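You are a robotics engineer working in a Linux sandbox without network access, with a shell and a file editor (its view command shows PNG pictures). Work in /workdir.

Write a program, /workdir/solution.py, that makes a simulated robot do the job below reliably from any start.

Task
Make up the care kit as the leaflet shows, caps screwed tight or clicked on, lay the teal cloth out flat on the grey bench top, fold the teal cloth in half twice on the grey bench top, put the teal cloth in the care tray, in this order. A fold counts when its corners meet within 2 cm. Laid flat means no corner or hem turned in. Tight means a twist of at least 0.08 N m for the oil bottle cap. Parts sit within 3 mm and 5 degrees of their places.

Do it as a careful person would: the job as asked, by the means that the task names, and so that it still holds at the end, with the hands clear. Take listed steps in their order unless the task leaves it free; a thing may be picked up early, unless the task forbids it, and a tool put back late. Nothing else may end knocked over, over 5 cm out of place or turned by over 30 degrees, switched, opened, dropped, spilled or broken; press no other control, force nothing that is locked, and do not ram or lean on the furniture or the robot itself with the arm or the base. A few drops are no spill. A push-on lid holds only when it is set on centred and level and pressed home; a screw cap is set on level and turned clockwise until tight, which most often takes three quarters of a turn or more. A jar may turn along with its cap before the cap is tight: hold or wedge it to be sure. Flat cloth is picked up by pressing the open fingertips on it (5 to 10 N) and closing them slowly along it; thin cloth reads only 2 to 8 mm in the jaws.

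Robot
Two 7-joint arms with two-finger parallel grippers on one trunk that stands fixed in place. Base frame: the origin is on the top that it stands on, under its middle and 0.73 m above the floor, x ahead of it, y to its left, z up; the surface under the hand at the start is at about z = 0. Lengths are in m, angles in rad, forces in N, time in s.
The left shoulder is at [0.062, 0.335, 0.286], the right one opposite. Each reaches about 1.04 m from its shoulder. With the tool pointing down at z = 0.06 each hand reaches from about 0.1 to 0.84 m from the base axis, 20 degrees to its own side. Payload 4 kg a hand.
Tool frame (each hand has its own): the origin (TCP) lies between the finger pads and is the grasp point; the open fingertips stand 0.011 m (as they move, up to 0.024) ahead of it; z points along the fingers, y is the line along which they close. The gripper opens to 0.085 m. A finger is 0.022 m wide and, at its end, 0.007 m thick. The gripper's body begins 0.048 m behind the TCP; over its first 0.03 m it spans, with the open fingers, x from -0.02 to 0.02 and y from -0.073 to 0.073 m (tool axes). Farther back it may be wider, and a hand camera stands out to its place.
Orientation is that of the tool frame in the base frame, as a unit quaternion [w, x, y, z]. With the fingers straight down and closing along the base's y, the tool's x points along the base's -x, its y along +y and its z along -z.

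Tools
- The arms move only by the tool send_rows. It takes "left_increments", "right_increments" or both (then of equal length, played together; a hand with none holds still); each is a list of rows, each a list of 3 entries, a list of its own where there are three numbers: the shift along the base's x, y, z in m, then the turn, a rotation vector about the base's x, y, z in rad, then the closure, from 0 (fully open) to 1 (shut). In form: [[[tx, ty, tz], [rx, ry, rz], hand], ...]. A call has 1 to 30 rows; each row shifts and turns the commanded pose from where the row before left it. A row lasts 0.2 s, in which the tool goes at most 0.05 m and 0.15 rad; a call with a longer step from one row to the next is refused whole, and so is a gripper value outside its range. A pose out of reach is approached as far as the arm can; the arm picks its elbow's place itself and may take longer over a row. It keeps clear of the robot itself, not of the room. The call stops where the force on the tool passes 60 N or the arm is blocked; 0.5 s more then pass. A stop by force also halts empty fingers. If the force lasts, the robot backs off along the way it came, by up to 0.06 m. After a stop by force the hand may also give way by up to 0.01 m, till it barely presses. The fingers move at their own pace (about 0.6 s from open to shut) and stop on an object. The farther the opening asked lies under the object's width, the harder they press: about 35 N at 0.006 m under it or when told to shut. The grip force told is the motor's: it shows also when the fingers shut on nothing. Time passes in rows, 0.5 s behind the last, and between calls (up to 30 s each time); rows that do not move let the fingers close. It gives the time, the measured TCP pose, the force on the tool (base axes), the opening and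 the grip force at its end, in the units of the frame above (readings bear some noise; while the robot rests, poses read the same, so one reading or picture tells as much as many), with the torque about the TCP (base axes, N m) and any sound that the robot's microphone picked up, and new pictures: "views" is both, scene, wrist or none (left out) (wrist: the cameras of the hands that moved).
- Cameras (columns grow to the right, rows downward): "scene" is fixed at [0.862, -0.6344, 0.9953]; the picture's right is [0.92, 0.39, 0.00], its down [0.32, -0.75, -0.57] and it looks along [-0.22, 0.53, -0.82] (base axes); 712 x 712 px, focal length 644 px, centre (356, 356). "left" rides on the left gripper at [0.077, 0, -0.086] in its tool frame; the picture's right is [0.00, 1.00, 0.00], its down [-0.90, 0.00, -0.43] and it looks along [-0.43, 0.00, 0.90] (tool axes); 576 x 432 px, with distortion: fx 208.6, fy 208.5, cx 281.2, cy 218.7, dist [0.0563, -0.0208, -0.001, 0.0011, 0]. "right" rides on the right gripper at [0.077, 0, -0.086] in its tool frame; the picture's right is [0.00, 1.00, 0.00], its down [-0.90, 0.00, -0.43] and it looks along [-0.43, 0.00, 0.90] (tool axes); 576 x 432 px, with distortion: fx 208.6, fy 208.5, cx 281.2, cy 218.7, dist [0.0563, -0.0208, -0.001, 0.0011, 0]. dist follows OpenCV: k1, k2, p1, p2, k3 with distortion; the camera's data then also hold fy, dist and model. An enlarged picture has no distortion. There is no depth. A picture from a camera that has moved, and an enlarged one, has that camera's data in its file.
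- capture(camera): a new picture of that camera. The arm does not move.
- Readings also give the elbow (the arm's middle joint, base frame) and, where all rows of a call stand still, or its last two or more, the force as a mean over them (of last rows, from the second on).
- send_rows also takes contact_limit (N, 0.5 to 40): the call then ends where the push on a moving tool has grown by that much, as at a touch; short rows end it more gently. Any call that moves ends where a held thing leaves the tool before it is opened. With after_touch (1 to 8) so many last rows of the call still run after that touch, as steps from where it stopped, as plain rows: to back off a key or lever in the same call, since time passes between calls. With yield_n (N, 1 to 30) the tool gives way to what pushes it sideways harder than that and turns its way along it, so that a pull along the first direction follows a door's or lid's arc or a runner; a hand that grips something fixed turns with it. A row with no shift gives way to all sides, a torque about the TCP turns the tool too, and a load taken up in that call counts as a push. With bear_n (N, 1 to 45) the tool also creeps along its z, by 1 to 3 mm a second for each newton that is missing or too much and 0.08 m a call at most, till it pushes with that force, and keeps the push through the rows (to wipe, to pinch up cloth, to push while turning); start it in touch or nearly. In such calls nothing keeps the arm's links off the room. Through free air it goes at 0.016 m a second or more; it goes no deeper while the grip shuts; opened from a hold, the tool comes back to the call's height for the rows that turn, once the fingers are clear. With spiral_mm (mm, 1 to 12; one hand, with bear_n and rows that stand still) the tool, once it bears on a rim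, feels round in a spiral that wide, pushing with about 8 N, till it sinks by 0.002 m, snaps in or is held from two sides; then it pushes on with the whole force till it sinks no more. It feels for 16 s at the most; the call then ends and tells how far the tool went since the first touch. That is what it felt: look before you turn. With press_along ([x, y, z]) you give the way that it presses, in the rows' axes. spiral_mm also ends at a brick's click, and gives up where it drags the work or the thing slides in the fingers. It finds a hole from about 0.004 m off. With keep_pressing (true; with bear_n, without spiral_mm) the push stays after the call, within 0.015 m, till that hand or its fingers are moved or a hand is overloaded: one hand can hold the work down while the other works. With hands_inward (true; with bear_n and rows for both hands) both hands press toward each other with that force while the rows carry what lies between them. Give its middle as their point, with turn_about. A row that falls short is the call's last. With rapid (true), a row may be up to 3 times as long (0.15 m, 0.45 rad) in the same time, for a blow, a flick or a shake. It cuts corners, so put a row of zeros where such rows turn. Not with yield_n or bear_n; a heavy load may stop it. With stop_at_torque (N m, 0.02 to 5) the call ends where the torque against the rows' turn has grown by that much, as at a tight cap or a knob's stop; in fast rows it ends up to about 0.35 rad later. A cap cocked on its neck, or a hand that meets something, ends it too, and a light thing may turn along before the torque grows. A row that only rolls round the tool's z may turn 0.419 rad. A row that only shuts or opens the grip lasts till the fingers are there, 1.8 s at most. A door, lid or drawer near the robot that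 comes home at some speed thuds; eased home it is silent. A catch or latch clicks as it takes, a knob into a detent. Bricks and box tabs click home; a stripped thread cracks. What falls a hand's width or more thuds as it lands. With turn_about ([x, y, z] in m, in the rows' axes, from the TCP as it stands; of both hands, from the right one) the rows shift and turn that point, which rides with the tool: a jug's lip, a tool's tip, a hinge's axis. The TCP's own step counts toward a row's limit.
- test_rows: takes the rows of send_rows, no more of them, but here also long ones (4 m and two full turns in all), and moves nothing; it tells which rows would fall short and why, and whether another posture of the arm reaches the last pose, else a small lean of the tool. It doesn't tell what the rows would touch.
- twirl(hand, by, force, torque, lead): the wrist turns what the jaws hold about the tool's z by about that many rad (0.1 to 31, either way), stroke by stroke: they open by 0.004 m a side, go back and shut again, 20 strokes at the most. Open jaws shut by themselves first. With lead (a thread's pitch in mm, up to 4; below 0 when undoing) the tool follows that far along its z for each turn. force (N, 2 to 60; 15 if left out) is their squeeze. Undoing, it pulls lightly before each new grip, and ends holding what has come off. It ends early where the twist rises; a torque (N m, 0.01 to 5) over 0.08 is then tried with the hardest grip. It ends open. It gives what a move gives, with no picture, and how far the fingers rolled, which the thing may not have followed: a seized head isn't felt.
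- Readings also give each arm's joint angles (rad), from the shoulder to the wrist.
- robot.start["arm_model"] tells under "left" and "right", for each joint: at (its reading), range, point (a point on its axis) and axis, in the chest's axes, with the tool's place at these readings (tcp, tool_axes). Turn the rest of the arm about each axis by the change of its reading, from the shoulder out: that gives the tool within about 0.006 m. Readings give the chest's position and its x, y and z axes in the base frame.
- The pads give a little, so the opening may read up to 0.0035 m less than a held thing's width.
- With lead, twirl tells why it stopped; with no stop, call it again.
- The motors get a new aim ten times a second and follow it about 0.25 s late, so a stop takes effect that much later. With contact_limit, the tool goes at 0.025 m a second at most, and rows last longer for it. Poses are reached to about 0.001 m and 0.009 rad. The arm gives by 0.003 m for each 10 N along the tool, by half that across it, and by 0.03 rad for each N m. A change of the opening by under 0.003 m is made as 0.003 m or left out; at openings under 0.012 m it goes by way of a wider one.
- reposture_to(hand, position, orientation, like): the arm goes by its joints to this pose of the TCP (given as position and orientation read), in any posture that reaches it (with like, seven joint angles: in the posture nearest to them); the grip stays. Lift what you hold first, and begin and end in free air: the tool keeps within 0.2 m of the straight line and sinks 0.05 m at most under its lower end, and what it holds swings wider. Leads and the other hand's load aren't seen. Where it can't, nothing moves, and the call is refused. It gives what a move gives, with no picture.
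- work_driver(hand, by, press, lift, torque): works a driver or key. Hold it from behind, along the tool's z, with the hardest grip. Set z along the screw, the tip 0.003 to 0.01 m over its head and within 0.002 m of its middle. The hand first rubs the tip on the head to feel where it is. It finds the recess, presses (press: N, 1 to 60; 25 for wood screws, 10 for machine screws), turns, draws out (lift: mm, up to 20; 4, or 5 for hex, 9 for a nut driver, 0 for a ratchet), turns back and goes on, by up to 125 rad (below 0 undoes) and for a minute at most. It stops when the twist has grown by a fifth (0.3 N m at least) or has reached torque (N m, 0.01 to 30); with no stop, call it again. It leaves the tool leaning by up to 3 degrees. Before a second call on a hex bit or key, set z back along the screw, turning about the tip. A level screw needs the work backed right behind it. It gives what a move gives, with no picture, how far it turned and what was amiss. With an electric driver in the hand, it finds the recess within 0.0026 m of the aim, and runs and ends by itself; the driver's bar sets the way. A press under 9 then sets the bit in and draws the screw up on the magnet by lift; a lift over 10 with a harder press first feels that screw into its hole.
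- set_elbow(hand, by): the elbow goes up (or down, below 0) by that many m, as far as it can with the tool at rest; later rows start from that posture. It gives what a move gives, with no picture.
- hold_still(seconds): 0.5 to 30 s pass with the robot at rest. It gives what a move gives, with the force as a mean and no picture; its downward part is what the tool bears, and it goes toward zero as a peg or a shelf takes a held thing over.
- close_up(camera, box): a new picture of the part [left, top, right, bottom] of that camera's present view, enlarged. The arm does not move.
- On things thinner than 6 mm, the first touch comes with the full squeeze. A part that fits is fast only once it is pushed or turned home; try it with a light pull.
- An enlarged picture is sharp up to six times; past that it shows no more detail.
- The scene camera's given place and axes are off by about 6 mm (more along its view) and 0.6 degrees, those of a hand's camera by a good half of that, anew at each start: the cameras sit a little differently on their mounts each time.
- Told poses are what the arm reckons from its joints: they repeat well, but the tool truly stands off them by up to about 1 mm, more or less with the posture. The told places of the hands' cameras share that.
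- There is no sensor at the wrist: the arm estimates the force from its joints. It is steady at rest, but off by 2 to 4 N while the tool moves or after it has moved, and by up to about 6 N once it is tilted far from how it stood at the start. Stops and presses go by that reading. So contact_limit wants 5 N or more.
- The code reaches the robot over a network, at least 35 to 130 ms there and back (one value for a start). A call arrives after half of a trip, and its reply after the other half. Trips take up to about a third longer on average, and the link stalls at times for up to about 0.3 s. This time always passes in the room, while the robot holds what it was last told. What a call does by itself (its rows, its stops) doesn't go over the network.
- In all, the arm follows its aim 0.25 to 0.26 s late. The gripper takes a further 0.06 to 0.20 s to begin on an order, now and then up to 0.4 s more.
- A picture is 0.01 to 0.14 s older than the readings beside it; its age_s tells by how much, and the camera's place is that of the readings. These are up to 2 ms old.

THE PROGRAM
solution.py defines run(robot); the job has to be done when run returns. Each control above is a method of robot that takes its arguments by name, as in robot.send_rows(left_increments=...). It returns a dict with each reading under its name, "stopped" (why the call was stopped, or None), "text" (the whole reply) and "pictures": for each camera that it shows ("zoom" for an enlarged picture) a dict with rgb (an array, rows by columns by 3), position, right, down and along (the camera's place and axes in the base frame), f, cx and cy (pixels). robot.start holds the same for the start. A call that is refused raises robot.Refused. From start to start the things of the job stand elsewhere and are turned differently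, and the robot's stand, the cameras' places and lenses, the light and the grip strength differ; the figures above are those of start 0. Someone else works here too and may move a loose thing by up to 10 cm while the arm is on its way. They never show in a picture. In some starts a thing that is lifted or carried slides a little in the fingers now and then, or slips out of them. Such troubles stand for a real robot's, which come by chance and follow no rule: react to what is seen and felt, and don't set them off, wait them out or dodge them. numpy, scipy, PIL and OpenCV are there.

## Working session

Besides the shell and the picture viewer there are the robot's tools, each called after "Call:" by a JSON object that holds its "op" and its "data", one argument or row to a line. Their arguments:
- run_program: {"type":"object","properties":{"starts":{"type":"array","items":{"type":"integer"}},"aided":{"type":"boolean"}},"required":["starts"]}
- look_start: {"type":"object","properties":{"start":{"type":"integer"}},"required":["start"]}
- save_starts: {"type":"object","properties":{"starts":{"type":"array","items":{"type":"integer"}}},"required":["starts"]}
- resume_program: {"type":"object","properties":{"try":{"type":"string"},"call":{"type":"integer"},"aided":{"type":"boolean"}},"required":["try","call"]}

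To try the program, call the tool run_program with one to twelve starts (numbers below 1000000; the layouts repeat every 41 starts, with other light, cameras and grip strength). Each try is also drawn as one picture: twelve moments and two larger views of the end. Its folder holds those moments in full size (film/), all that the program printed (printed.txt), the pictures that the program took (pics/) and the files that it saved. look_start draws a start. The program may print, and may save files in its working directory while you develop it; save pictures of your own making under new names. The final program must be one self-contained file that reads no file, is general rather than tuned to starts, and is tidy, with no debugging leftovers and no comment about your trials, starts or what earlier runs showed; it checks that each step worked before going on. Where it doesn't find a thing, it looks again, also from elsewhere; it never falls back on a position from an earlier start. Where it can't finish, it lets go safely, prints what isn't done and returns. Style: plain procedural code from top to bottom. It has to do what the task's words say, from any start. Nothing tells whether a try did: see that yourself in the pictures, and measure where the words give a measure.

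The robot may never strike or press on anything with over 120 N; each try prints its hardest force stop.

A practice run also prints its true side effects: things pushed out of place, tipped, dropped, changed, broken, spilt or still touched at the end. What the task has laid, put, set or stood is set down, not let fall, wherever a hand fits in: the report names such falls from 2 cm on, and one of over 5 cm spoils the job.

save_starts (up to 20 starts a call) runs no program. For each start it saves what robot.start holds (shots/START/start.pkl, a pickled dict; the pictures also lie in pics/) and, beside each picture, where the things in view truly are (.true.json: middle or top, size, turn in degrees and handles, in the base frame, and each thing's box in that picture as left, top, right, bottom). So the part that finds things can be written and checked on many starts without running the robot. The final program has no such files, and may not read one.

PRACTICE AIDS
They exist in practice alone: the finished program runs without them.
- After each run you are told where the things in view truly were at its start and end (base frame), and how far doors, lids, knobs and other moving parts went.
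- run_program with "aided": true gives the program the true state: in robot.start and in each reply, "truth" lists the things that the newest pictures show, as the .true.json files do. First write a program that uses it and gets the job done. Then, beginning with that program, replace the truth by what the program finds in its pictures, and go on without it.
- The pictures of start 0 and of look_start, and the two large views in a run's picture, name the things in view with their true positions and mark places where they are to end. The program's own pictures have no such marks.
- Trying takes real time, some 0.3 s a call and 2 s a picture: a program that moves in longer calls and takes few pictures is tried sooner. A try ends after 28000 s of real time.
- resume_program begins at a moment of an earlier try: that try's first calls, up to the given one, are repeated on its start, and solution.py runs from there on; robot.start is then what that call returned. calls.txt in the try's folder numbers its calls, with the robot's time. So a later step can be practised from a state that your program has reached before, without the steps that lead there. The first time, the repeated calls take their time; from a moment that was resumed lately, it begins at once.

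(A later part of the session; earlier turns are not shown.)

```bash
cd /workdir && cat src/bb_kit.py
```

```text
# ---------------------------------------------------------------- keeping clear

LOW = {OIL: 0.056, SOAP: 0.046, TIN: 0.0205, OIL_CAP: 0.003, SOAP_CAP: 0.004, LID: 0.0025}
BITE_OF = {OIL: 0.012, SOAP: 0.012, TIN: 0.007, OIL_CAP: 0.007, SOAP_CAP: 0.007, LID: 0.006}
BEARS_AT = {OIL: 0.006, SOAP: 0.006, TIN: 0.006, OIL_CAP: 0.0085, SOAP_CAP: 0.005, LID: 0.005}


def hand_points(gap):
    """Points on the fingers, the gripper's body, its camera and the wrist, in the tool's frame."""
    tip, half = reach_of_tips(gap), gap / 2
    fingers = [(x, s * (half + y), tip - back)
               for back, wide, thick in ((0, 0.011, 0.007), (0.012, 0.011, 0.012), (0.024, 0.011, 0.014), (0.036, 0.014, 0.024),
                                         (0.048, 0.02, 0.034))
               for x in (-wide, 0, wide) for y in (0, thick) for s in (-1, 1)]
    body = [(x, y, z) for x in (-0.02, 0.02) for y in np.linspace(-0.073, 0.073, 9) for z in (-0.048, -0.075)]
    camera = block((55, 80, 102), (-17, 17), (-73, -110)), block((50, 78), (-48, -16, 16, 48), (-130, -170))
    wrist = rings((-80, 43), (-130, 47), (-190, 48), (-250, 48), (-320, 60))[::4]
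    return np.vstack([fingers, body, *camera, wrist])


def off_box(points, c, R, low, high):
    q = (points - c) @ R
    out = np.maximum(vec(*low) - q, q - vec(*high))
    return np.linalg.norm(np.maximum(out, 0), axis=-1) + np.minimum(out.max(-1), 0)


def room(points, but=()):
    """The least distance from these points to anything that stands on the bench or beside it."""
    level = np.eye(3)
    boxes = [(0 * EZ, level, (0, 0.4, 0), (0.367, 0.77, 0.062)), (0 * EZ, level, (0, 0.42, 0), (0.345, 0.75, 0.13)),
             (vec(0.358, 0, 0), rot(-0.63 * EY), (-0.1, -0.11, 0), (0, 0.38, 0.34)),
             (0 * EZ, level, (0.69, 0.65, 0.28), (0.9, 0.9, 0.34))]
    if "board" in S and "board" not in but:
        boxes.append((*S["board"], (-0.125, -0.065, 0), (0.125, 0.065, 0.008)))
    if "tray" not in but:
        boxes += [(*S["tray"], low / 1000, high / 1000) for low, high in (
            (vec(-99, 59, 0), vec(99, 135, 24.4)), (vec(-99, -135, 0), vec(99, 59, 6)), (vec(-99, -135, 0), vec(-93, 59, 30)),
            (vec(93, -135, 0), vec(99, 59, 30)), (vec(-99, -135, 0), vec(99, -129, 30)))]
    gaps = [off_box(points, *box).min() for box in boxes] + [points[..., 2].min() + 0.004 * ("bench" in but)]
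    for name, (c, R) in S["things"].items():
        if name not in but:
            q, r = (points - c) @ R, RADIUS[name]
            if name != OIL:
                q = np.stack([np.hypot(q[..., 0], q[..., 1]), 0 * q[..., 0], q[..., 2]], -1)
            gaps.append(off_box(q, 0 * EZ, level, (-r, -r, 0), (r, r, HEIGHT[name])).min())
    return min(gaps)


def strain(h, p, R):
    """0 for a pose that is easy to reach, 1 at the edge of the reach."""
    span = arm_span(h, p, R)
    return max(0, (span - 0.66) / 0.055, (0.36 - span) / 0.07) ** 2


def travel(p, R, gap=None):
    """Takes the left hand to a pose by the lowest way that passes clear, going round things while it carries a part."""
    start, R0, load = S["left"]["aim"], S["left"]["aim_R"], S["held"]
    points, stops = hand_points(max(S["left"]["gap"], gap or 0)), []
    if load:
        points = np.vstack([points, S["grip"][0] + np.vstack(PIECES[load])[::3] @ S["grip"][1].T])
        stops = [c + far * heading(a) for c, far in ((p, 0.08), ((start + p) / 2, 0.09)) for a in np.arange(8) * np.pi / 4]
        stops = [q for q in stops if 0.41 < q[0] < 0.68 and (in_compartment(q) or S["tray"][0][1] < q[1] < 0.66)]
    rolling, ways = 0.3 * roll_along("left", [(p, R)])[1][0], []
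    for z, stop, turn_at in itertools.product(np.arange(min(start[2], p[2]), 0.33, 0.012), [p] + stops, (1, 3)):
        high = max(z, p[2])
        corners = np.array([start, at(start, max(z, start[2])), at(stop, high if stop is p else z), at(stop, high), at(p, high), p])
        lengths = np.linalg.norm(np.diff(corners, axis=0), axis=1)
        lengths[turn_at] = max(lengths[turn_at], rolling)
        ways.append((lengths @ (corners[1:, 2] + corners[:-1, 2]), corners[1:], [R0] * turn_at + [R] * (5 - turn_at)))
    for _, corners, axes in sorted(ways, key=lambda way: way[0]):
        legs = [{"left": (q, leaned("left", q, A) if q[2] > p[2] else A, gap), "speed": 0.18} for q, A in zip(corners, axes)]
        swept = rows_for(legs[:1] + [dict(leg, speed=0.08) for leg in legs[1:4]])["left"][len(rows_for(legs[:1])["left"]) - 1:]
        if room(np.array([q + points @ A.T for q, A, _ in swept]), [load]) > 0.011:
            break
    trace("WAY", corners[:4])
    return done(move(*[part for leg in legs for part in (leg, {})][:-1]))


# ---------------------------------------------------------------- looking for the parts

def look_round(h, centre, stations, radius):
    """Pictures of a spot from places round it, taken in the order that suits the wrist."""
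    if abs(wrap(yaw_of(S[h]["R"]) - stations[-1][3])) < abs(wrap(yaw_of(S[h]["R"]) - stations[0][3])):
        stations = stations[::-1]
    views = []
    if S[h]["p"][2] < 0.2:
        go(h, at(S[h]["p"], 0.22), down(yaw_of(S[h]["R"])) if S[h]["p"][2] > 0.12 else None)
    for x, y, z, yaw in stations:
        p = hand_for_eye(centre + vec(x, y, z), down(yaw))
        go(h, p, leaned(h, p, down(yaw)), None if S["held"] else OPEN)
        views.append(snap(h, centre, radius, 0.0))
    return views


def look_over_goods(shift):
    stations = ((-0.1, 0, 0.4, 0), (-0.02, 0.15, 0.4, -np.pi / 2), (0.07, 0, 0.4, -np.pi), (-0.02, -0.16, 0.4, -1.5 * np.pi))
    return look_round("left", GOODS + shift * EY, stations, 0.28)


def calibrate_left():
    """Finds the tray, and from its edges as seen from far and near the camera's true place on the hand."""
    for shift in (0, -0.16, 0.08):
        views = look_over_goods(shift)
        set_white(views)
        if find_tray(views, np.zeros(6)):
            near = [(*(0.04 * heading(yaw))[:2], 0.22, yaw) for yaw in (-0.25 * np.pi, -0.75 * np.pi, -1.25 * np.pi)]
            views += look_round("left", S["tray"][0], near, 0.18)
            if keep_tray(*fit_tray(*S["tray"], views, S["left"]["mount"])):
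                return
    raise Failed("the tray was not found")


def off_seat(name):
    """How far a part is beside its place, how far above it, and how far it leans."""
    c, R = S["things"][name]
    off = middle_of(name, c, R) - middle_of(name, *seat_of(name))
    return norm(off[:2]), off[2], np.arccos(min(R[2, 2], 1))


def is_home(name):
    beside, above, lean = off_seat(name)
    return beside < 0.003 and abs(above) < 0.002 and lean < 0.08 + 0.06 * (name in CLOSES)


def survey():
    """Finds the tray, the board and the parts anew, and looks again from elsewhere while something is missing."""
    missing = ["tray"]
    for shift in (0, 0.08, -0.16, -0.4):
        views = look_over_goods(shift)
        if "tray" in missing:
            if not find_tray(views):
                continue
            board = rectangle(views, "board", 0.008)
            if board:
                S["board"] = board[0], rot(EZ * board[1])
            missing = [name for name in (LID, OIL_CAP, SOAP_CAP, OIL, TIN, SOAP) if name != S["held"]]
        for name in missing:
            capped = any(CLOSES.get(cap) == name and off_seat(cap)[0] < 0.015 for cap in S["things"])
            if not (capped and name in S["placed"]):
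                find_part(name, views)
        missing = [name for name in missing if name not in S["things"]]
        if not missing:
            break
    trace("survey")
    if missing:
        raise Failed("not found: " + ", ".join(missing))
    S["placed"] = [name for name in S["placed"] if is_home(name)]


def follow(name):
    """Looks whether a loose part is still where it was, and takes its place anew from close by."""
    c, R = S["things"][name]
    v = snap("left", middle_of(name, c, R), 0.5 * np.hypot(HEIGHT[name], 2 * RADIUS[name]) + 0.012)
    upright = R[2, 2] > 0.9999
    loose = (0.004, 0.004, 1e-4, 1e-3, 1e-3, 0.1) if upright else (0.001, 0.001, 0.001, 0.01, 0.01, 0.02)
    c1, R1, merit = fit_part(name, c, R, [v], (0.004, 0.003, 0.002, 0.001, 0.001), loose)
    trace("FOLLOW", name, merit, 1000 * (c1 - c), np.degrees(rotvec(R1 @ R.T)))
    S["things"][name] = c1, R1
    return merit > 0.7


# ---------------------------------------------------------------- making up the kit

def grasp_on(name, side, lean, low, short):
    """The tool's pose in a part's own frame."""
    R = down(side, lean)
    hold = low + BITE_OF[name] * np.cos(lean) + 0.011 * abs(np.sin(lean))
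    bite = BITE_OF[name]
    if abs(lean) > 1:
        hold, bite = (low - 0.008 if name in (OIL, SOAP) else HEIGHT[name] / 2), 0.007
    return hold * EZ - (reach_of_tips(2 * RADIUS[name]) - bite + short) * R[:, 2], R


def tool_for(c, R):
    """The tool's pose that brings the part in the hand to the pose c, R."""
    axes = R @ S["grip"][1].T
    return c - axes @ S["grip"][0], axes


def ways_to_set(name, grasp, aside, before=()):
    """Poses for a part held in this grasp, on its seat or aside in the tray's compartment, the easiest first."""
    points, ways = grasp[0] + hand_points(2 * RADIUS[name] + 0.008) @ grasp[1].T, []
    stance = np.eye(3)
    if aside and grasp[1][2, 2] > -0.6:
        up = -unit(grasp[1][:, 2] * (1, 1, 0))
        stance = np.array([-EZ, np.cross(up, -EZ), up])
    for yaw in np.arange(0, 2 * np.pi, np.pi / 2 if name == OIL and not aside else np.pi / 12):
        c, R = seat_of(name)[0], S["tray"][1] @ rot(EZ * yaw) @ stance
        if aside:
            c = S["tray"][0] + S["tray"][1] @ vec(0, -0.04, 0.006) - at(R[:, 2], 0) * HEIGHT[name] / 2
            c = c + EZ * RADIUS[name] * (R[2, 2] < 0.5)
        p, axes = c + R @ grasp[0], R @ grasp[1]
        clear = room(c + points @ R.T, (name, "tray", CLOSES.get(name)))
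        most, turns = roll_along("left", [*before, (p, axes)])
        cost = 3 * strain("left", p + 0.035 * EZ, axes) + 300 * max(0, 0.012 - clear) + 0.06 * sum(turns) + 2 * max(0, most - 2.6)
        if aside:
            cost += 2 + (R[2, 2] < 0.5) * (5 + 3 * strain("left", c + 0.04 * (EZ + R[:, 2]), frame(-R[:, 2] - EZ, np.cross(R[:, 2], EZ))))
        elif name in CLOSES:
            cost += 0.5 * (axes[:, 1] @ S["tray"][1][:, 0]) ** 2 + 20 * max(0, 0.9 + axes[2, 2])
        else:
            cost += 0.9 * min(1, 3 * abs(np.sin(yaw) if name == OIL else wrap(yaw)))
        ways.append((cost, c, R))
    return sorted(ways, key=lambda way: way[0])


def ways_to_take(name):
    """Grasps that keep clear of all else, each with its cost and the opening to come in with."""
    c, R = S["things"][name]
    width, ways = 2 * RADIUS[name], []
    mine = [name, CLOSES.get(name)] if off_seat(name)[0] < 0.02 else [name]
    sides = np.arange(4) * np.pi / 2 if name == OIL else bearing(np.cross(R[2], EZ)) + np.arange(24) * np.pi / 12
    lows = (LOW[name], LOW[name] - 0.02) if name in (OIL, SOAP) else (LOW[name],)
    leans = np.radians([0, 12, -12, 24, -24, 36, -36, 48, -48, 90, -90, 132, -132])
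    for lean, side, low in itertools.product(leans, sides, lows):
        axes = R @ down(side, lean)
        tilt = np.arccos(min(-axes[2, 2], 1))
        if tilt > 0.96 or (low < LOW[name] and abs(lean) < 0.8):
            continue
        for short, slack in ((0, 0.02), (0, 0.009), (0.003, 0.02), (0.003, 0.009)):
            grasp = grasp_on(name, side, lean, low, short)
            p = c + R @ grasp[0]
            points = p + np.vstack([hand_points(width + slack), hand_points(width)[:60]]) @ axes.T
            clear = min(room(points, (*mine, "bench", "board")), room(points - 0.04 * axes[:, 2], mine), room(points, mine) + 0.004)
            if clear > 0.001:
                cost = min(lean ** 2 + 1.2 * abs(lean), 1.7) + 0.7 * tilt ** 2 + 0.7 * axes[2, 1] ** 2 + 150 * short + 20 * (LOW[name] - low)
                cost += 3 * strain("left", p - 0.06 * axes[:, 2], axes) + 500 * max(0, 0.006 - clear) + 20 * max(0, 0.02 - clear)
                ways.append((cost + 20 * (0.02 - slack), grasp, width + slack))
            if clear > 0.005:
                break
    return sorted(ways, key=lambda way: way[0])


def plan_grasp(name):
    """The grasp and opening that suit both taking a part and setting it down; and whether it has to go aside first."""
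    c, R = S["things"][name]
    plans = []
    for cost, grasp, gap in ways_to_take(name):
        if len(plans) > 8 and cost > min(plan[0] for plan in plans):
            break
        pose = c + R @ grasp[0], R @ grasp[1]
        for aside in (False, True) if grasp[1][2, 2] < -0.6 else (True,):
            futile = aside and in_compartment(c) and abs(R[2, 2] - (grasp[1][2, 2] < -0.6)) < 0.05
            plans.append((cost + 4 * futile + ways_to_set(name, grasp, aside, [pose])[0][0], grasp, gap, aside, pose))
    for _, grasp, gap, aside, (p, axes) in sorted(plans, key=lambda plan: plan[0])[:8]:
        if reachable({"left": (p - 0.06 * axes[:, 2], axes)}, {"left": (p,)}):
            trace("PLAN", name, _, np.degrees(np.arccos(-grasp[1][2, 2])), gap, aside, axes[:, 2], np.degrees(yaw_of(axes)))
            return grasp, gap, aside
    raise Failed("there is no way to take the " + name)


def holding(name):
    return abs(S["left"]["gap"] - 2 * RADIUS[name] + 0.002) < 0.005


def let_go(name, by=0.075):
    """Opens the left hand a little and draws it back along its fingers."""
    go("left", gap=2 * RADIUS[name] + 0.01)
    go("left", S["left"]["p"] - by * S["left"]["R"][:, 2], speed=0.15)
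    S["held"] = None


def take(name, grasp, gap):
    depth = ((np.vstack(PIECES[name]) - grasp[0]) @ -grasp[1][:, 2]).max()
    for back in (depth + 0.085, depth + 0.04, 0):
        c, R = S["things"][name]
        axes = R @ grasp[1]
        p = c + R @ grasp[0] - back * axes[:, 2]
        if back > depth + 0.05:
            arrived = travel(p, leaned("left", p, axes), gap)
        else:
            arrived = done(go("left", p, axes, speed=0.15 if back else 0.1))
        if not arrived or (back and not follow(name)):
            go("left", S["left"]["p"] - 0.05 * S["left"]["R"][:, 2])
            return False
    go("left", gap=0.0)
    trace("GRIP", name, S["left"]["gap"], S["left"]["force"])
    if not holding(name):
        let_go(name)
        return False
    p, axes = S["left"]["p"], S["left"]["R"]
    own = frame(axes.T @ R[:, 2] * (1, 0, 1), grasp[1][1])
    height = (p - c) @ R[:, 2]
    S["grip"] = axes.T @ (c + R[:, 2] * height - p) * (1, 0, 1) - own[:, 2] * height, own
    S["held"] = name
    del S["things"][name]
    return True


def in_hand():
    return S["left"]["p"] + S["left"]["R"] @ S["grip"][0], S["left"]["R"] @ S["grip"][1]


def check_grip(name):
    """Looks how the part sits in the fingers, and tells whether it was seen. Only a clear slide changes more than its sideways place."""
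    c, R = in_hand()
    v = snap("left", middle_of(name, c, R), 0.5 * np.hypot(HEIGHT[name], 2 * RADIUS[name]) + 0.012)
    across = abs(R.T @ S["left"]["R"][:, 1]) * (1, 1, 0)
    fine = (0.003, 0.002, 0.001, 0.0007)
    near = fit_part(name, c, R, [v], (0.004, *fine), (0.003, 0.003, 0.0003, 1e-5, 1e-5, 0.005))
    loose = (*(0.008 - 0.006 * across), *(0.005 + 0.15 * across))
    free = max((fit_part(name, c - drop * EZ, R, [v], (0.006, 0.004, *fine), loose) for drop in (0, 0.006, 0.012)), key=lambda t: t[2])
    shift = norm(middle_of(name, *free[:2]) - middle_of(name, *near[:2]))
    tilt = HEIGHT[name] * norm(free[1][:, 2] - R[:, 2])
    slid = free[2] > near[2] + 0.2 and max(shift, tilt) > 0.003
    trace("INHAND", name, near[2], 1000 * (near[0] - c), free[2], 1000 * (free[0] - c), np.degrees(rotvec(free[1] @ R.T)), slid)
    c, R, _ = free if slid else near
    trace("img", "hand", drawn(v, name, c, R))
    S["grip"] = S["left"]["R"].T @ (c - S["left"]["p"]), S["left"]["R"].T @ R
    return max(near[2], free[2]) > 0.35


def steer(c, R):
    """Brings the part in the hand to a pose, making up for what the arm falls short by."""
    p, axes = tool_for(c, R)
    left = S["left"]
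    go("left", left["aim"] + p - left["p"], axes @ left["R"].T @ left["aim_R"], speed=0.1)


def best_way(name, aside):
    return ways_to_set(name, (-S["grip"][1].T @ S["grip"][0], S["grip"][1].T), aside)[0][1:]


def set_aside(name):
    """Sets the part in the hand down in the tray's compartment, from where it can be taken anew."""
    c, R = best_way(name, True)
    if travel(*tool_for(c + 0.035 * EZ, R)):
        go("left", S["left"]["aim"] - 0.045 * EZ, contact_limit=6)
    S["things"][name] = in_hand()
    let_go(name)


def push_down(force, rows=8, **options):
    """Pushes straight down with a force for a while, and eases off again."""
    move({"left": (), "rows": rows}, bear_n=force, press_along=[0, 0, -1], **options)
    go("left", S["left"]["p"] + EZ * 0.00025 * max(S["left"]["force"][2], 0))
    resync("left")


def clicked():
    return "snap" in S["heard"] or "click" in S["heard"]


def set_in(name):
    """Carries the part in the hand to its place and lowers it till it bears; tells whether it went in."""
    own = S["tray"][1].T @ best_way(name, False)[1]
    depth = SUNK.get(name, RIM - 0.006)

    def above(height):
        return seat_of(name)[0] + EZ * (depth + height), S["tray"][1] @ own

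    def went_in():
        trace("DEPTH", name, 1000 * (in_hand()[0] - seat_of(name)[0]))
        return in_hand()[0][2] - seat_of(name)[0][2] < BEARS_AT[name] or clicked()

    if not (travel(*tool_for(*above(0.018))) and holding(name) and check_grip(name)):
        return False
    S["things"][name] = in_hand()
    v = snap("left", at(seat_of(name)[0], RIM), 0.11, 0.0)
    seen = keep_tray(*fit(tray_edges, *S["tray"], [v], (0.004, 0.003, 0.002, 0.001, 0.0007), (0.005, 0.005, 0.0003, 1e-4, 1e-4, 0.03)))
    del S["things"][name]
    if not seen:
        survey()
        return False
    for height in (0.005, 0.003):
        steer(*above(height))
    trace("AIM", 1000 * (in_hand()[0] - above(height)[0]), np.degrees(rotvec(in_hand()[1] @ above(0)[1].T)))
    S["heard"] = ""
    go("left", S["left"]["aim"] - EZ * (depth + 0.006), contact_limit=8)
    if holding(name) and not went_in():
        push_down(10, 2, spiral_mm=2.5)
    if holding(name) and not went_in():
        go("left", S["left"]["p"] + 0.02 * EZ, speed=0.1)
        return False
    return holding(name)


def press_home(name):
    """Presses a cap that sits on its container home with the shut fingertips."""
    top = seat_of(name)[0] + EZ * (HEIGHT[name] + reach_of_tips(0))
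    if not travel(top + 0.015 * EZ, down(yaw_of(S["left"]["R"])), 0.0):
        return False
    S["heard"] = ""
    go("left", top - 0.004 * EZ, contact_limit=6)
    for force in (20, 36):
        if not clicked():
            push_down(force)
    height = S["left"]["p"][2] - top[2]
    trace("PRESS", name, clicked(), 1000 * height)
    go("left", S["left"]["p"] + 0.04 * EZ)
    return clicked() or height < 0.001


def screw_tight():
    """Takes the oil bottle's cap from straight above and turns it till the twist rises."""
    cap = middle_of(OIL_CAP, *S["things"][OIL_CAP])
    p = cap + EZ * (grasp_on(OIL_CAP, 0, 0, LOW[OIL_CAP], 0)[0][2] - HEIGHT[OIL_CAP] / 2)
    R, gap = down(yaw_of(S["left"]["R"])), 2 * RADIUS[OIL_CAP] + 0.01
    if norm(S["left"]["p"] - p) > 0.03 and not travel(p + 0.04 * EZ, R, gap):
        return False
    go("left", p, R, gap, speed=0.1)
    to_go = 2 * np.pi * off_seat(OIL_CAP)[1] / 0.003
    for by in (float(np.clip(to_go, 1.5, 11.5)), 1.5, 1.5, 1.5, 1.5, 1.5):
        reply = note(S["robot"].twirl(hand="left", by=by, force=20, torque=0.13, lead=3))
        resync("left")
        S["left"]["grip"] = closure(S["left"]["gap"])
        trace("TWIRL", reply["fingers rolled"], reply["stopped"], S["left"]["p"])
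        if reply["stopped"]:
            break
    let_go(OIL_CAP)
    return "twist" in (reply["stopped"] or "")


def put_in_place(name):
    """One go at a part; tells whether it felt as it should."""
    beside, above, lean = off_seat(name)
    if name in CLOSES and beside < 0.003 and above < BEARS_AT[name] and lean < 0.14:
        return screw_tight() if name == OIL_CAP else press_home(name)
    grasp, gap, aside = plan_grasp(name)
    if not take(name, grasp, gap):
        return False
    if aside or not any(holding(name) and set_in(name) for _ in range(3)):
        set_aside(name) if holding(name) else let_go(name)
        return False
    S["things"][name] = in_hand()
    if name == OIL_CAP:
        S["things"][name] = at(seat_of(name)[0], min(in_hand()[0][2], seat_of(name)[0][2] + 0.006)), seat_of(name)[1]
        go("left", gap=2 * RADIUS[name] + 0.01)
        return screw_tight()
    if name in CLOSES and not clicked():
        push_down(17)
    let_go(name)
    return name not in CLOSES or clicked() or press_home(name)


def by_joints(h):
    """Takes an arm by its joints to an easy posture on its own side."""
    x, y, z, w = Rotation.from_matrix(down(-np.pi)).as_quat()
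    with suppress(S["robot"].Refused):
        note(S["robot"].reposture_to(hand=h, position=[0.5, 0.42 * SIDE_OF[h], 0.33], orientation=[w, x, y, z],
                                     like=[0.4, 0.4, 0.5, 1.5, -0.2, 1.3, 0.3]))
    resync(h)


def ready_arms():
    move({h: (at(S[h]["p"], 0.33), None, OPEN) for h in HANDS}, {"right": (vec(0.45, -0.22, 0.33), down(-np.pi / 2))})
    if abs(S["left"]["q"][0] - 0.5) > 0.8 or S["left"]["q"][6] > 0:
        by_joints("left")


def make_kit():
    """Stands the containers in their pockets and closes them; each part counts once it is both felt and seen home."""
    calibrate_left()
    for _ in range(24):
        survey()
        todo = [name for name in (TIN, OIL, SOAP, OIL_CAP, SOAP_CAP, LID) if name not in S["placed"]]
        if not todo:
            return
        if put_in_place(todo[0]):
            S["placed"].append(todo[0])
    raise Failed("not in place: " + ", ".join(todo))
```

```bash
cd /workdir && ls runs/040_start148 | head -20; ls runs/040_start148 | wc -l; grep -v "^WAY" runs/040_start148/log.txt | cut -c1-220 | head -150
```

```text
calls.txt
d020_hand.png
d028_hand.png
d036_hand.png
d044_hand.png
d052_hand.png
d054_hand.png
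d055_hand.png
d062_hand.png
d068_hand.png
d074_hand.png
d086_hand.png
d094_hand.png
d096_hand.png
d097_hand.png
d104_hand.png
d110_hand.png
d116_hand.png
d128_hand.png
d136_hand.png
579
  mv t=3.0 w=3 (l 12 [0.4142, 0.521, 0.3303] e [0.2, -0.2, 0.3] gap 0.085 0.1 F [-0.4, -1.2, 0.6] q7 -2.543 el 0.695 ) (r 12 [0.4501, -0.2203, 0.3299] e [0.1, -0.3, -0.1] gap 0.085 0.1 F [-1.3, 0.0, -1.1] q7 1.396 el 0.6
  mv t=5.1 w=6 (l 4 [0.5265, 0.4205, 0.3149] e [-0.5, 0.5, 0.9] gap 0.085 0.1 F [0.5, -1.4, 0.7] q7 -2.824 el 0.671 )
  snap 1 left
  mv t=8.7 w=13 (l 11 [0.5296, 0.4925, 0.3144] e [-0.4, -0.5, 0.4] gap 0.085 0.0 F [0.2, -1.8, 0.0] q7 -1.206 el 0.664 )
  snap 2 left
  mv t=11.5 w=18 (l 11 [0.5436, 0.4197, 0.3145] e [0.6, -0.3, 0.5] gap 0.085 0.1 F [0.4, 0.9, 2.0] q7 0.084 el 0.663 )
  snap 3 left
  mv t=14.4 w=24 (l 11 [0.5307, 0.3374, 0.3143] e [0.7, 0.4, 0.3] gap 0.085 0.1 F [-0.2, -0.5, 1.2] q7 1.339 el 0.662 )
  snap 4 left
TRAY [0.5542, 0.3381, -0.0] 1.5945 0.9887 [-0.0008, 0.0002, -0.0003, -0.0045, 0.0025, -0.0008]
  mv t=16.5 w=28 (l 6 [0.4718, 0.4213, 0.1338] e [0.3, 0.4, -0.2] gap 0.085 0.1 F [1.1, -1.1, 1.0] q7 0.754 el 0.652 )
  snap 5 left
  mv t=19.4 w=34 (l 11 [0.4717, 0.2557, 0.1342] e [0.2, 0.3, 0.2] gap 0.085 0.1 F [0.7, 0.3, 0.0] q7 -0.97 el 0.661 )
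  snap 6 left
  mv t=22.2 w=39 (l 11 [0.6358, 0.2559, 0.1341] e [-1.1, 0.5, 0.1] gap 0.085 0.1 F [-1.2, -1.1, 0.6] q7 -2.265 el 0.575 )
  snap 7 left
TRAY [0.5535, 0.3379, 0.0001] 1.5863 0.916 [-0.0007, -0.001, -0.0003, -0.0074, 0.0009, 0.0059]
  mv t=23.4 w=43 (l 2 [0.6357, 0.2566, 0.2206] e [-0.1, 0.7, 0.6] gap 0.085 0.1 F [0.0, -0.8, -0.1] q7 -2.304 el 0.598 )
  mv t=25.9 w=46 (l 6 [0.5269, 0.4202, 0.3145] e [-0.1, 0.2, 0.5] gap 0.085 0.1 F [0.9, -0.7, 0.3] q7 -2.702 el 0.664 )
  snap 8 left
  mv t=29.4 w=52 (l 11 [0.5301, 0.4934, 0.3139] e [0.1, 0.4, -0.1] gap 0.085 0.0 F [0.1, -2.0, 1.4] q7 -1.107 el 0.661 )
  snap 9 left
  mv t=32.3 w=57 (l 11 [0.543, 0.4209, 0.3142] e [-0.0, 0.9, 0.2] gap 0.085 0.0 F [-0.8, 0.5, 0.2] q7 0.187 el 0.666 )
  snap 10 left
  mv t=35.1 w=62 (l 11 [0.5296, 0.3377, 0.3143] e [-0.4, 0.7, 0.3] gap 0.085 0.0 F [0.5, -1.5, 0.4] q7 1.471 el 0.672 )
  snap 11 left
TRAY [0.5536, 0.338, 0.0005] 1.5876 0.9913 None
MOUTH tin lid -0.7015
found tin lid 1.3073 [0.5259, 0.6023, 0.0153] tilt 0.0 yaw 57 err [-1.1, -0.7, 0.3] 0 2.0
MOUTH oil bottle cap -0.7395
found oil bottle cap 1.1243 [0.4387, 0.5764, 0.0169] tilt 0.0 yaw 57 err [-1.3, -0.6, -0.1] 0 58.0
MOUTH soap bottle cap -0.7403
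found soap bottle cap 1.4059 [0.6141, 0.6696, 0.01] tilt 0.0 yaw 29 err [-0.9, -0.4, -0.0] 0 98.0
found oil bottle 1.2219 [0.475, 0.5133, 0.0612] tilt 0.0 yaw 90 err [-1.0, -0.7, 0.2] 0 90.0
found tin 1.497 [0.643, 0.5177, 0.0287] tilt 0.0 yaw 93 err [-1.0, -0.3, 0.7] 0 90.0
found soap bottle 1.1853 [0.559, 0.5134, 0.0548] tilt 0.0 yaw 93 err [-1.0, -0.6, 0.8] 0 90.0
SURVEY t=70 ()
PLAN tin 0.0607 0.0 0.0741 False [0.0, 0.0, -1.0] -214.3754
  mv t=44.1 w=84 (l 16 [0.6426, 0.5184, 0.1347] e [-0.4, 0.7, 0.9] gap 0.0745 0.1 F [0.1, -0.5, 0.3] q7 0.883 el 0.56 )
  snap 12 left
FOLLOW tin 1.5 [0.4043, 0.0306, 0.0113] [0.0021, 0.0038, 0.0]
  mv t=45.2 w=87 (l 2 [0.6438, 0.5189, 0.0894] e [0.4, 1.2, 0.6] gap 0.0745 0.1 F [-1.1, -1.9, 0.1] q7 0.88 el 0.542 )
  snap 13 left
FOLLOW tin 1.5 [-0.2372, 0.0827, 0.044] [0.0068, 0.0109, 0.0]
  mv t=46.3 w=90 (l 2 [0.6428, 0.5184, 0.0493] e [-0.4, 0.6, 0.2] gap 0.0745 0.1 F [-0.5, -0.5, 1.1] q7 0.876 el 0.525 )
  mv t=47.9 w=94 (l 1 [0.6429, 0.5184, 0.0496] e [-0.3, 0.6, 0.5] gap 0.0526 29.1 F [-0.4, -0.7, 1.1] q7 0.878 el 0.526 )
GRIP tin 0.0526 [-0.4, -0.7, 1.1]
  mv t=49.8 w=98 (l 15 [0.6113, 0.4815, 0.0863] e [156.2, 86.9, 2.4] gap 0.0 5.4 F [0.2, -2.0, 0.7] q7 0.841 el 0.57 OFF) stopped in row 4 (left hand): the held thing left the tool; the commanded pose is now the measured
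  mv t=51.0 w=100 (l 1 [0.6114, 0.4811, 0.0862] e [0.1, -0.4, -0.1] gap 0.064 0.1 F [-0.1, -0.7, 0.4] q7 0.841 el 0.57 )
  mv t=52.2 w=103 (l 3 [0.6116, 0.4814, 0.1612] e [0.4, -0.1, 0.0] gap 0.064 0.1 F [-1.5, -1.3, 0.5] q7 0.846 el 0.596 )
  mv t=53.1 w=105 (l 2 [0.6117, 0.4815, 0.2205] e [0.1, 0.1, 0.5] gap 0.064 0.0 F [-0.7, -0.3, -0.1] q7 0.85 el 0.61 )
  mv t=55.2 w=108 (l 7 [0.5299, 0.3365, 0.314] e [-0.1, -0.5, -0.0] gap 0.0846 0.0 F [-1.2, -0.1, 1.5] q7 1.468 el 0.671 )
  snap 14 left
  mv t=58.1 w=113 (l 11 [0.5434, 0.4198, 0.3135] e [0.4, -0.2, -0.5] gap 0.0846 0.0 F [-1.0, -1.5, 1.0] q7 0.19 el 0.666 )
  snap 15 left
  mv t=60.9 w=118 (l 11 [0.5301, 0.4925, 0.3141] e [0.1, -0.5, 0.1] gap 0.0846 0.1 F [-0.1, -2.8, 1.3] q7 -1.103 el 0.662 )
  snap 16 left
  mv t=63.9 w=124 (l 11 [0.5267, 0.4194, 0.3139] e [-0.3, -0.6, -0.1] gap 0.0846 0.1 F [-0.1, 0.5, -0.1] q7 -2.7 el 0.663 )
  snap 17 left
TRAY [0.5531, 0.3383, -0.0001] 1.5866 0.9929 None
MOUTH tin lid -0.6924
found tin lid 1.2857 [0.5256, 0.6029, 0.0146] tilt 0.0 yaw 57 err [-1.4, -0.1, -0.4] 0 2.0
MOUTH oil bottle cap -0.6377
found oil bottle cap 1.1804 [0.4384, 0.5769, 0.0163] tilt 0.0 yaw 57 err [-1.6, -0.1, -0.7] 0 57.0
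MOUTH soap bottle cap -0.7216
found soap bottle cap 1.373 [0.6141, 0.6702, 0.0093] tilt 0.0 yaw 29 err [-0.9, 0.2, -0.7] 0 98.0
found oil bottle 1.2072 [0.4748, 0.5137, 0.0606] tilt 0.0 yaw -90 err [-1.2, -0.3, -0.4] 0 90.0
found tin 1.4823 [0.643, 0.515, 0.0281] tilt 0.0 yaw 92 err [-1.0, 0.0, 0.1] 0 87.0
found soap bottle 1.1646 [0.5588, 0.5138, 0.0541] tilt 0.0 yaw 93 err [-1.2, -0.2, 0.1] 0 90.0
SURVEY t=127 ()
PLAN tin 0.0147 0.0 0.0741 False [0.0, 0.0, -1.0] -13.3214
  mv t=70.3 w=138 (l 15 [0.6428, 0.5151, 0.1334] e [-0.2, 0.1, 0.2] gap 0.0741 0.2 F [-0.6, -1.0, 0.3] q7 -2.33 el 0.544 )
  snap 18 left
FOLLOW tin 1.5 [0.532, -0.9677, 0.0261] [-0.0011, -0.0061, 0.0]
  mv t=71.4 w=141 (l 2 [0.6434, 0.5142, 0.0876] e [-0.2, 0.1, -0.6] gap 0.0741 0.1 F [-0.8, -0.5, 0.5] q7 -2.311 el 0.526 )
  snap 19 left
FOLLOW tin 1.4774 [-0.3479, -0.4673, 0.0197] [-0.0006, -0.005, -0.0]
  mv t=72.4 w=143 (l 2 [0.6427, 0.5133, 0.0488] e [-0.5, -0.3, 0.3] gap 0.0741 0.1 F [-0.1, -1.7, 1.1] q7 -2.293 el 0.51 )
  mv t=74.1 w=146 (l 1 [0.6427, 0.5132, 0.0483] e [-0.5, -0.4, -0.2] gap 0.0526 29.0 F [-1.4, -1.4, 0.6] q7 -2.297 el 0.509 )
GRIP tin 0.0526 [-1.4, -1.4, 0.6]
  mv t=78.2 w=155 (l 15 [0.455, 0.3947, 0.0831] e [0.3, -0.2, 0.5] gap 0.0526 28.7 F [0.4, -1.1, 0.1] q7 -2.272 el 0.635 )
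  snap 20 left
INHAND tin 1.0743 [0.3413, -1.5449, -0.0026] 1.0757 [0.2167, -1.4553, 0.0769] [0.1136, 0.0871, 0.0002] False
  snap 21 left
TRAY [0.5536, 0.3375, -0.0001] 1.5859 0.7042 None
  mv t=79.4 w=160 (l 1 [0.4545, 0.3968, 0.0687] e [-0.2, 0.9, -0.4] gap 0.0526 28.7 F [-0.8, -1.4, 1.3] q7 -2.244 el 0.628 )
  mv t=80.1 w=162 (l 1 [0.4555, 0.3946, 0.0681] e [0.4, -0.1, 0.1] gap 0.0526 28.3 F [0.4, -0.3, 0.5] q7 -2.248 el 0.627 )
AIM [0.5442, -1.0293, 0.5256] [0.0831, -0.0193, -0.1476]
  mv t=81.9 w=167 (l 1 [0.455, 0.3948, 0.0462] e [-0.1, 0.1, 2.6] gap 0.0526 28.9 F [-0.5, -1.6, 3.1] q7 -2.234 el 0.618 ) stopped in row 1 (left hand): the force on the tool changed by as much as was asked; the commande
DEPTH tin [0.0442, -0.8293, 0.0256]
DEPTH tin [0.0442, -0.8293, 0.0256]
  mv t=82.9 w=169 (l 1 [0.455, 0.3948, 0.0461] e [0.0, 0.0, -0.1] gap 0.064 0.1 F [-0.4, -1.6, 2.5] q7 -2.234 el 0.618 )
  mv t=84.2 w=171 (l 3 [0.4554, 0.3943, 0.1214] e [0.1, -0.3, 0.3] gap 0.064 0.1 F [-0.1, 0.1, 0.3] q7 -2.342 el 0.651 )
  mv t=85.5 w=175 (l 3 [0.4556, 0.3944, 0.2205] e [0.2, 0.1, 0.5] gap 0.064 0.0 F [-0.3, -1.3, 1.0] q7 -2.464 el 0.679 )
  mv t=86.8 w=177 (l 3 [0.5269, 0.4199, 0.3142] e [-0.1, -0.1, 0.2] gap 0.085 0.0 F [-1.7, -1.6, -0.3] q7 -2.676 el 0.661 )
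  snap 22 left
  mv t=89.6 w=183 (l 11 [0.5303, 0.4927, 0.3133] e [0.3, -0.3, -0.7] gap 0.085 0.0 F [-0.7, -1.3, -0.1] q7 -1.091 el 0.659 )
  snap 23 left
  mv t=92.5 w=189 (l 11 [0.5434, 0.4196, 0.314] e [0.4, -0.4, -0.0] gap 0.085 0.0 F [-0.2, -0.7, 1.5] q7 0.199 el 0.666 )
  snap 24 left
  mv t=95.3 w=194 (l 11 [0.5303, 0.3373, 0.3138] e [0.3, 0.3, -0.2] gap 0.085 0.0 F [-0.1, -1.0, 0.7] q7 1.477 el 0.673 )
  snap 25 left
TRAY [0.5538, 0.338, 0.0007] 1.5883 0.8828 None
MOUTH tin lid -0.6862
found tin lid 1.1938 [0.5256, 0.6022, 0.0155] tilt 0.0 yaw 57 err [-1.4, -0.8, 0.5] 0 2.0
MOUTH oil bottle cap -0.6515
found oil bottle cap 1.1422 [0.4394, 0.5755, 0.0192] tilt 3.7 yaw 57 err [-0.6, -1.5, 2.2] 0 57.0
MOUTH soap bottle cap -0.728
found soap bottle cap 1.121 [0.6142, 0.67, 0.0101] tilt 0.0 yaw 29 err [-0.8, 0.0, 0.1] 0 98.0
found oil bottle 1.1643 [0.4755, 0.5132, 0.0614] tilt 0.0 yaw 90 err [-0.5, -0.8, 0.4] 0 90.0
found tin 1.3137 [0.4574, 0.3939, 0.0275] tilt 4.3 yaw 91 err [1.4, -0.1, 1.5] 0 87.0
found soap bottle 1.0783 [0.5594, 0.5134, 0.055] tilt 0.0 yaw 93 err [-0.6, -0.6, 1.0] 0 90.0
SURVEY t=196 ((tin [1.7, 0.7, 4.3]))
PLAN oil bottle 0.0953 0.0 0.0618 False [-0.0001, -0.0001, -1.0] -180.0788
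  mv t=101.0 w=204 (l 19 [0.4755, 0.5131, 0.1986] e [-0.0, -0.1, -0.4] gap 0.062 0.0 F [0.3, -0.5, 1.7] q7 0.454 el 0.666 )
  snap 26 left
FOLLOW oil bottle 1.3359 [-0.1771, 0.2422, -0.0518] [0.0001, 0.0375, 0.0171]
  mv t=102.0 w=207 (l 2 [0.4752, 0.5137, 0.1532] e [-0.2, 0.3, -0.7] gap 0.062 0.1 F [0.5, -2.5, 1.2] q7 0.463 el 0.654 )
  snap 27 left
FOLLOW oil bottle 1.4015 [0.2466, -0.0491, -0.0877] [-0.0057, 0.0485, -0.0096]
  mv t=103.5 w=210 (l 4 [0.4761, 0.5134, 0.0864] e [0.4, 0.0, -0.2] gap 0.062 0.1 F [0.2, -1.2, 1.7] q7 0.471 el 0.629 )
  mv t=105.2 w=214 (l 1 [0.4761, 0.5135, 0.0867] e [0.4, 0.1, 0.1] gap 0.0421 28.6 F [0.3, -1.7, 1.2] q7 0.471 el 0.629 )
GRIP oil bottle 0.0421 [0.3, -1.7, 1.2]
  mv t=109.7 w=225 (l 17 [0.4583, 0.273, 0.1211] e [0.0, 0.8, -0.1] gap 0.0421 28.8 F [0.2, 0.4, 0.0] q7 -0.119 el 0.662 )
  snap 28 left
INHAND oil bottle 0.5553 [0.0606, -0.8255, -0.0602] 0.9635 [0.2018, -0.9553, -4.2605] [-0.1203, -0.1481, -0.0547] True
  snap 29 left
TRAY [0.5544, 0.3383, 0.0006] 1.5873 0.9456 None
  mv t=110.8 w=230 (l 1 [0.4599, 0.2729, 0.1126] e [1.1, 0.4, 0.2] gap 0.0421 29.3 F [-0.9, -1.3, -0.6] q7 -0.11 el 0.658 )
  mv t=111.6 w=232 (l 1 [0.4582, 0.2734, 0.11] e [0.5, 0.4, -0.2] gap 0.0421 28.5 F [0.3, -1.5, -0.2] q7 -0.11 el 0.658 )
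AIM [-0.394, 0.0092, -0.3307] [-0.0083, -0.1682, -0.083]
  mv t=113.6 w=237 (l 1 [0.4585, 0.2734, 0.0886] e [0.8, 0.4, 2.8] gap 0.0421 28.5 F [0.1, -0.6, 2.3] q7 -0.103 el 0.649 ) stopped in row 1 (left hand): the force on the tool changed by as much as was asked; the commande
DEPTH oil bottle [-0.2568, 0.0071, -0.3302]
DEPTH oil bottle [-0.2568, 0.0071, -0.3302]
  mv t=114.6 w=239 (l 1 [0.4585, 0.2734, 0.0885] e [0.0, 0.0, -0.1] gap 0.0523 0.1 F [-0.1, -0.7, 2.1] q7 -0.103 el 0.649 )
  mv t=115.9 w=241 (l 3 [0.4578, 0.2735, 0.1638] e [-0.6, 0.3, 0.3] gap 0.0523 0.0 F [-0.6, -1.2, -0.4] q7 -0.119 el 0.675 )
  mv t=117.0 w=243 (l 2 [0.4574, 0.273, 0.2201] e [-0.4, -0.5, 0.1] gap 0.0523 0.1 F [-0.2, -0.2, 0.0] q7 -0.129 el 0.687 )
  mv t=119.8 w=247 (l 11 [0.5298, 0.337, 0.3135] e [-0.2, 0.0, -0.5] gap 0.085 0.1 F [-0.5, -0.2, 0.9] q7 1.527 el 0.674 )
  snap 30 left
  mv t=122.6 w=252 (l 11 [0.544, 0.4202, 0.3137] e [1.0, 0.2, -0.3] gap 0.085 0.1 F [0.2, -1.9, 1.6] q7 0.241 el 0.665 )
  snap 31 left
  mv t=125.4 w=258 (l 11 [0.5299, 0.4927, 0.3131] e [-0.1, -0.3, -0.9] gap 0.085 0.1 F [-0.4, -0.9, 0.8] q7 -1.056 el 0.659 )
  snap 32 left
  mv t=128.3 w=263 (l 11 [0.527, 0.4194, 0.3132] e [0.0, -0.6, -0.8] gap 0.085 0.0 F [-0.7, -0.1, 0.7] q7 -2.628 el 0.655 )
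  snap 33 left
TRAY [0.553, 0.3384, 0.0008] 1.5858 0.8747 None
MOUTH tin lid -0.6774
found tin lid 1.2072 [0.5258, 0.6025, 0.0155] tilt 0.0 yaw 57 err [-1.2, -0.5, 0.5] 0 2.0
MOUTH oil bottle cap -0.7211
found oil bottle cap 1.1489 [0.4393, 0.5762, 0.0194] tilt 1.5 yaw 57 err [-0.7, -0.8, 2.4] 0 57.0
```

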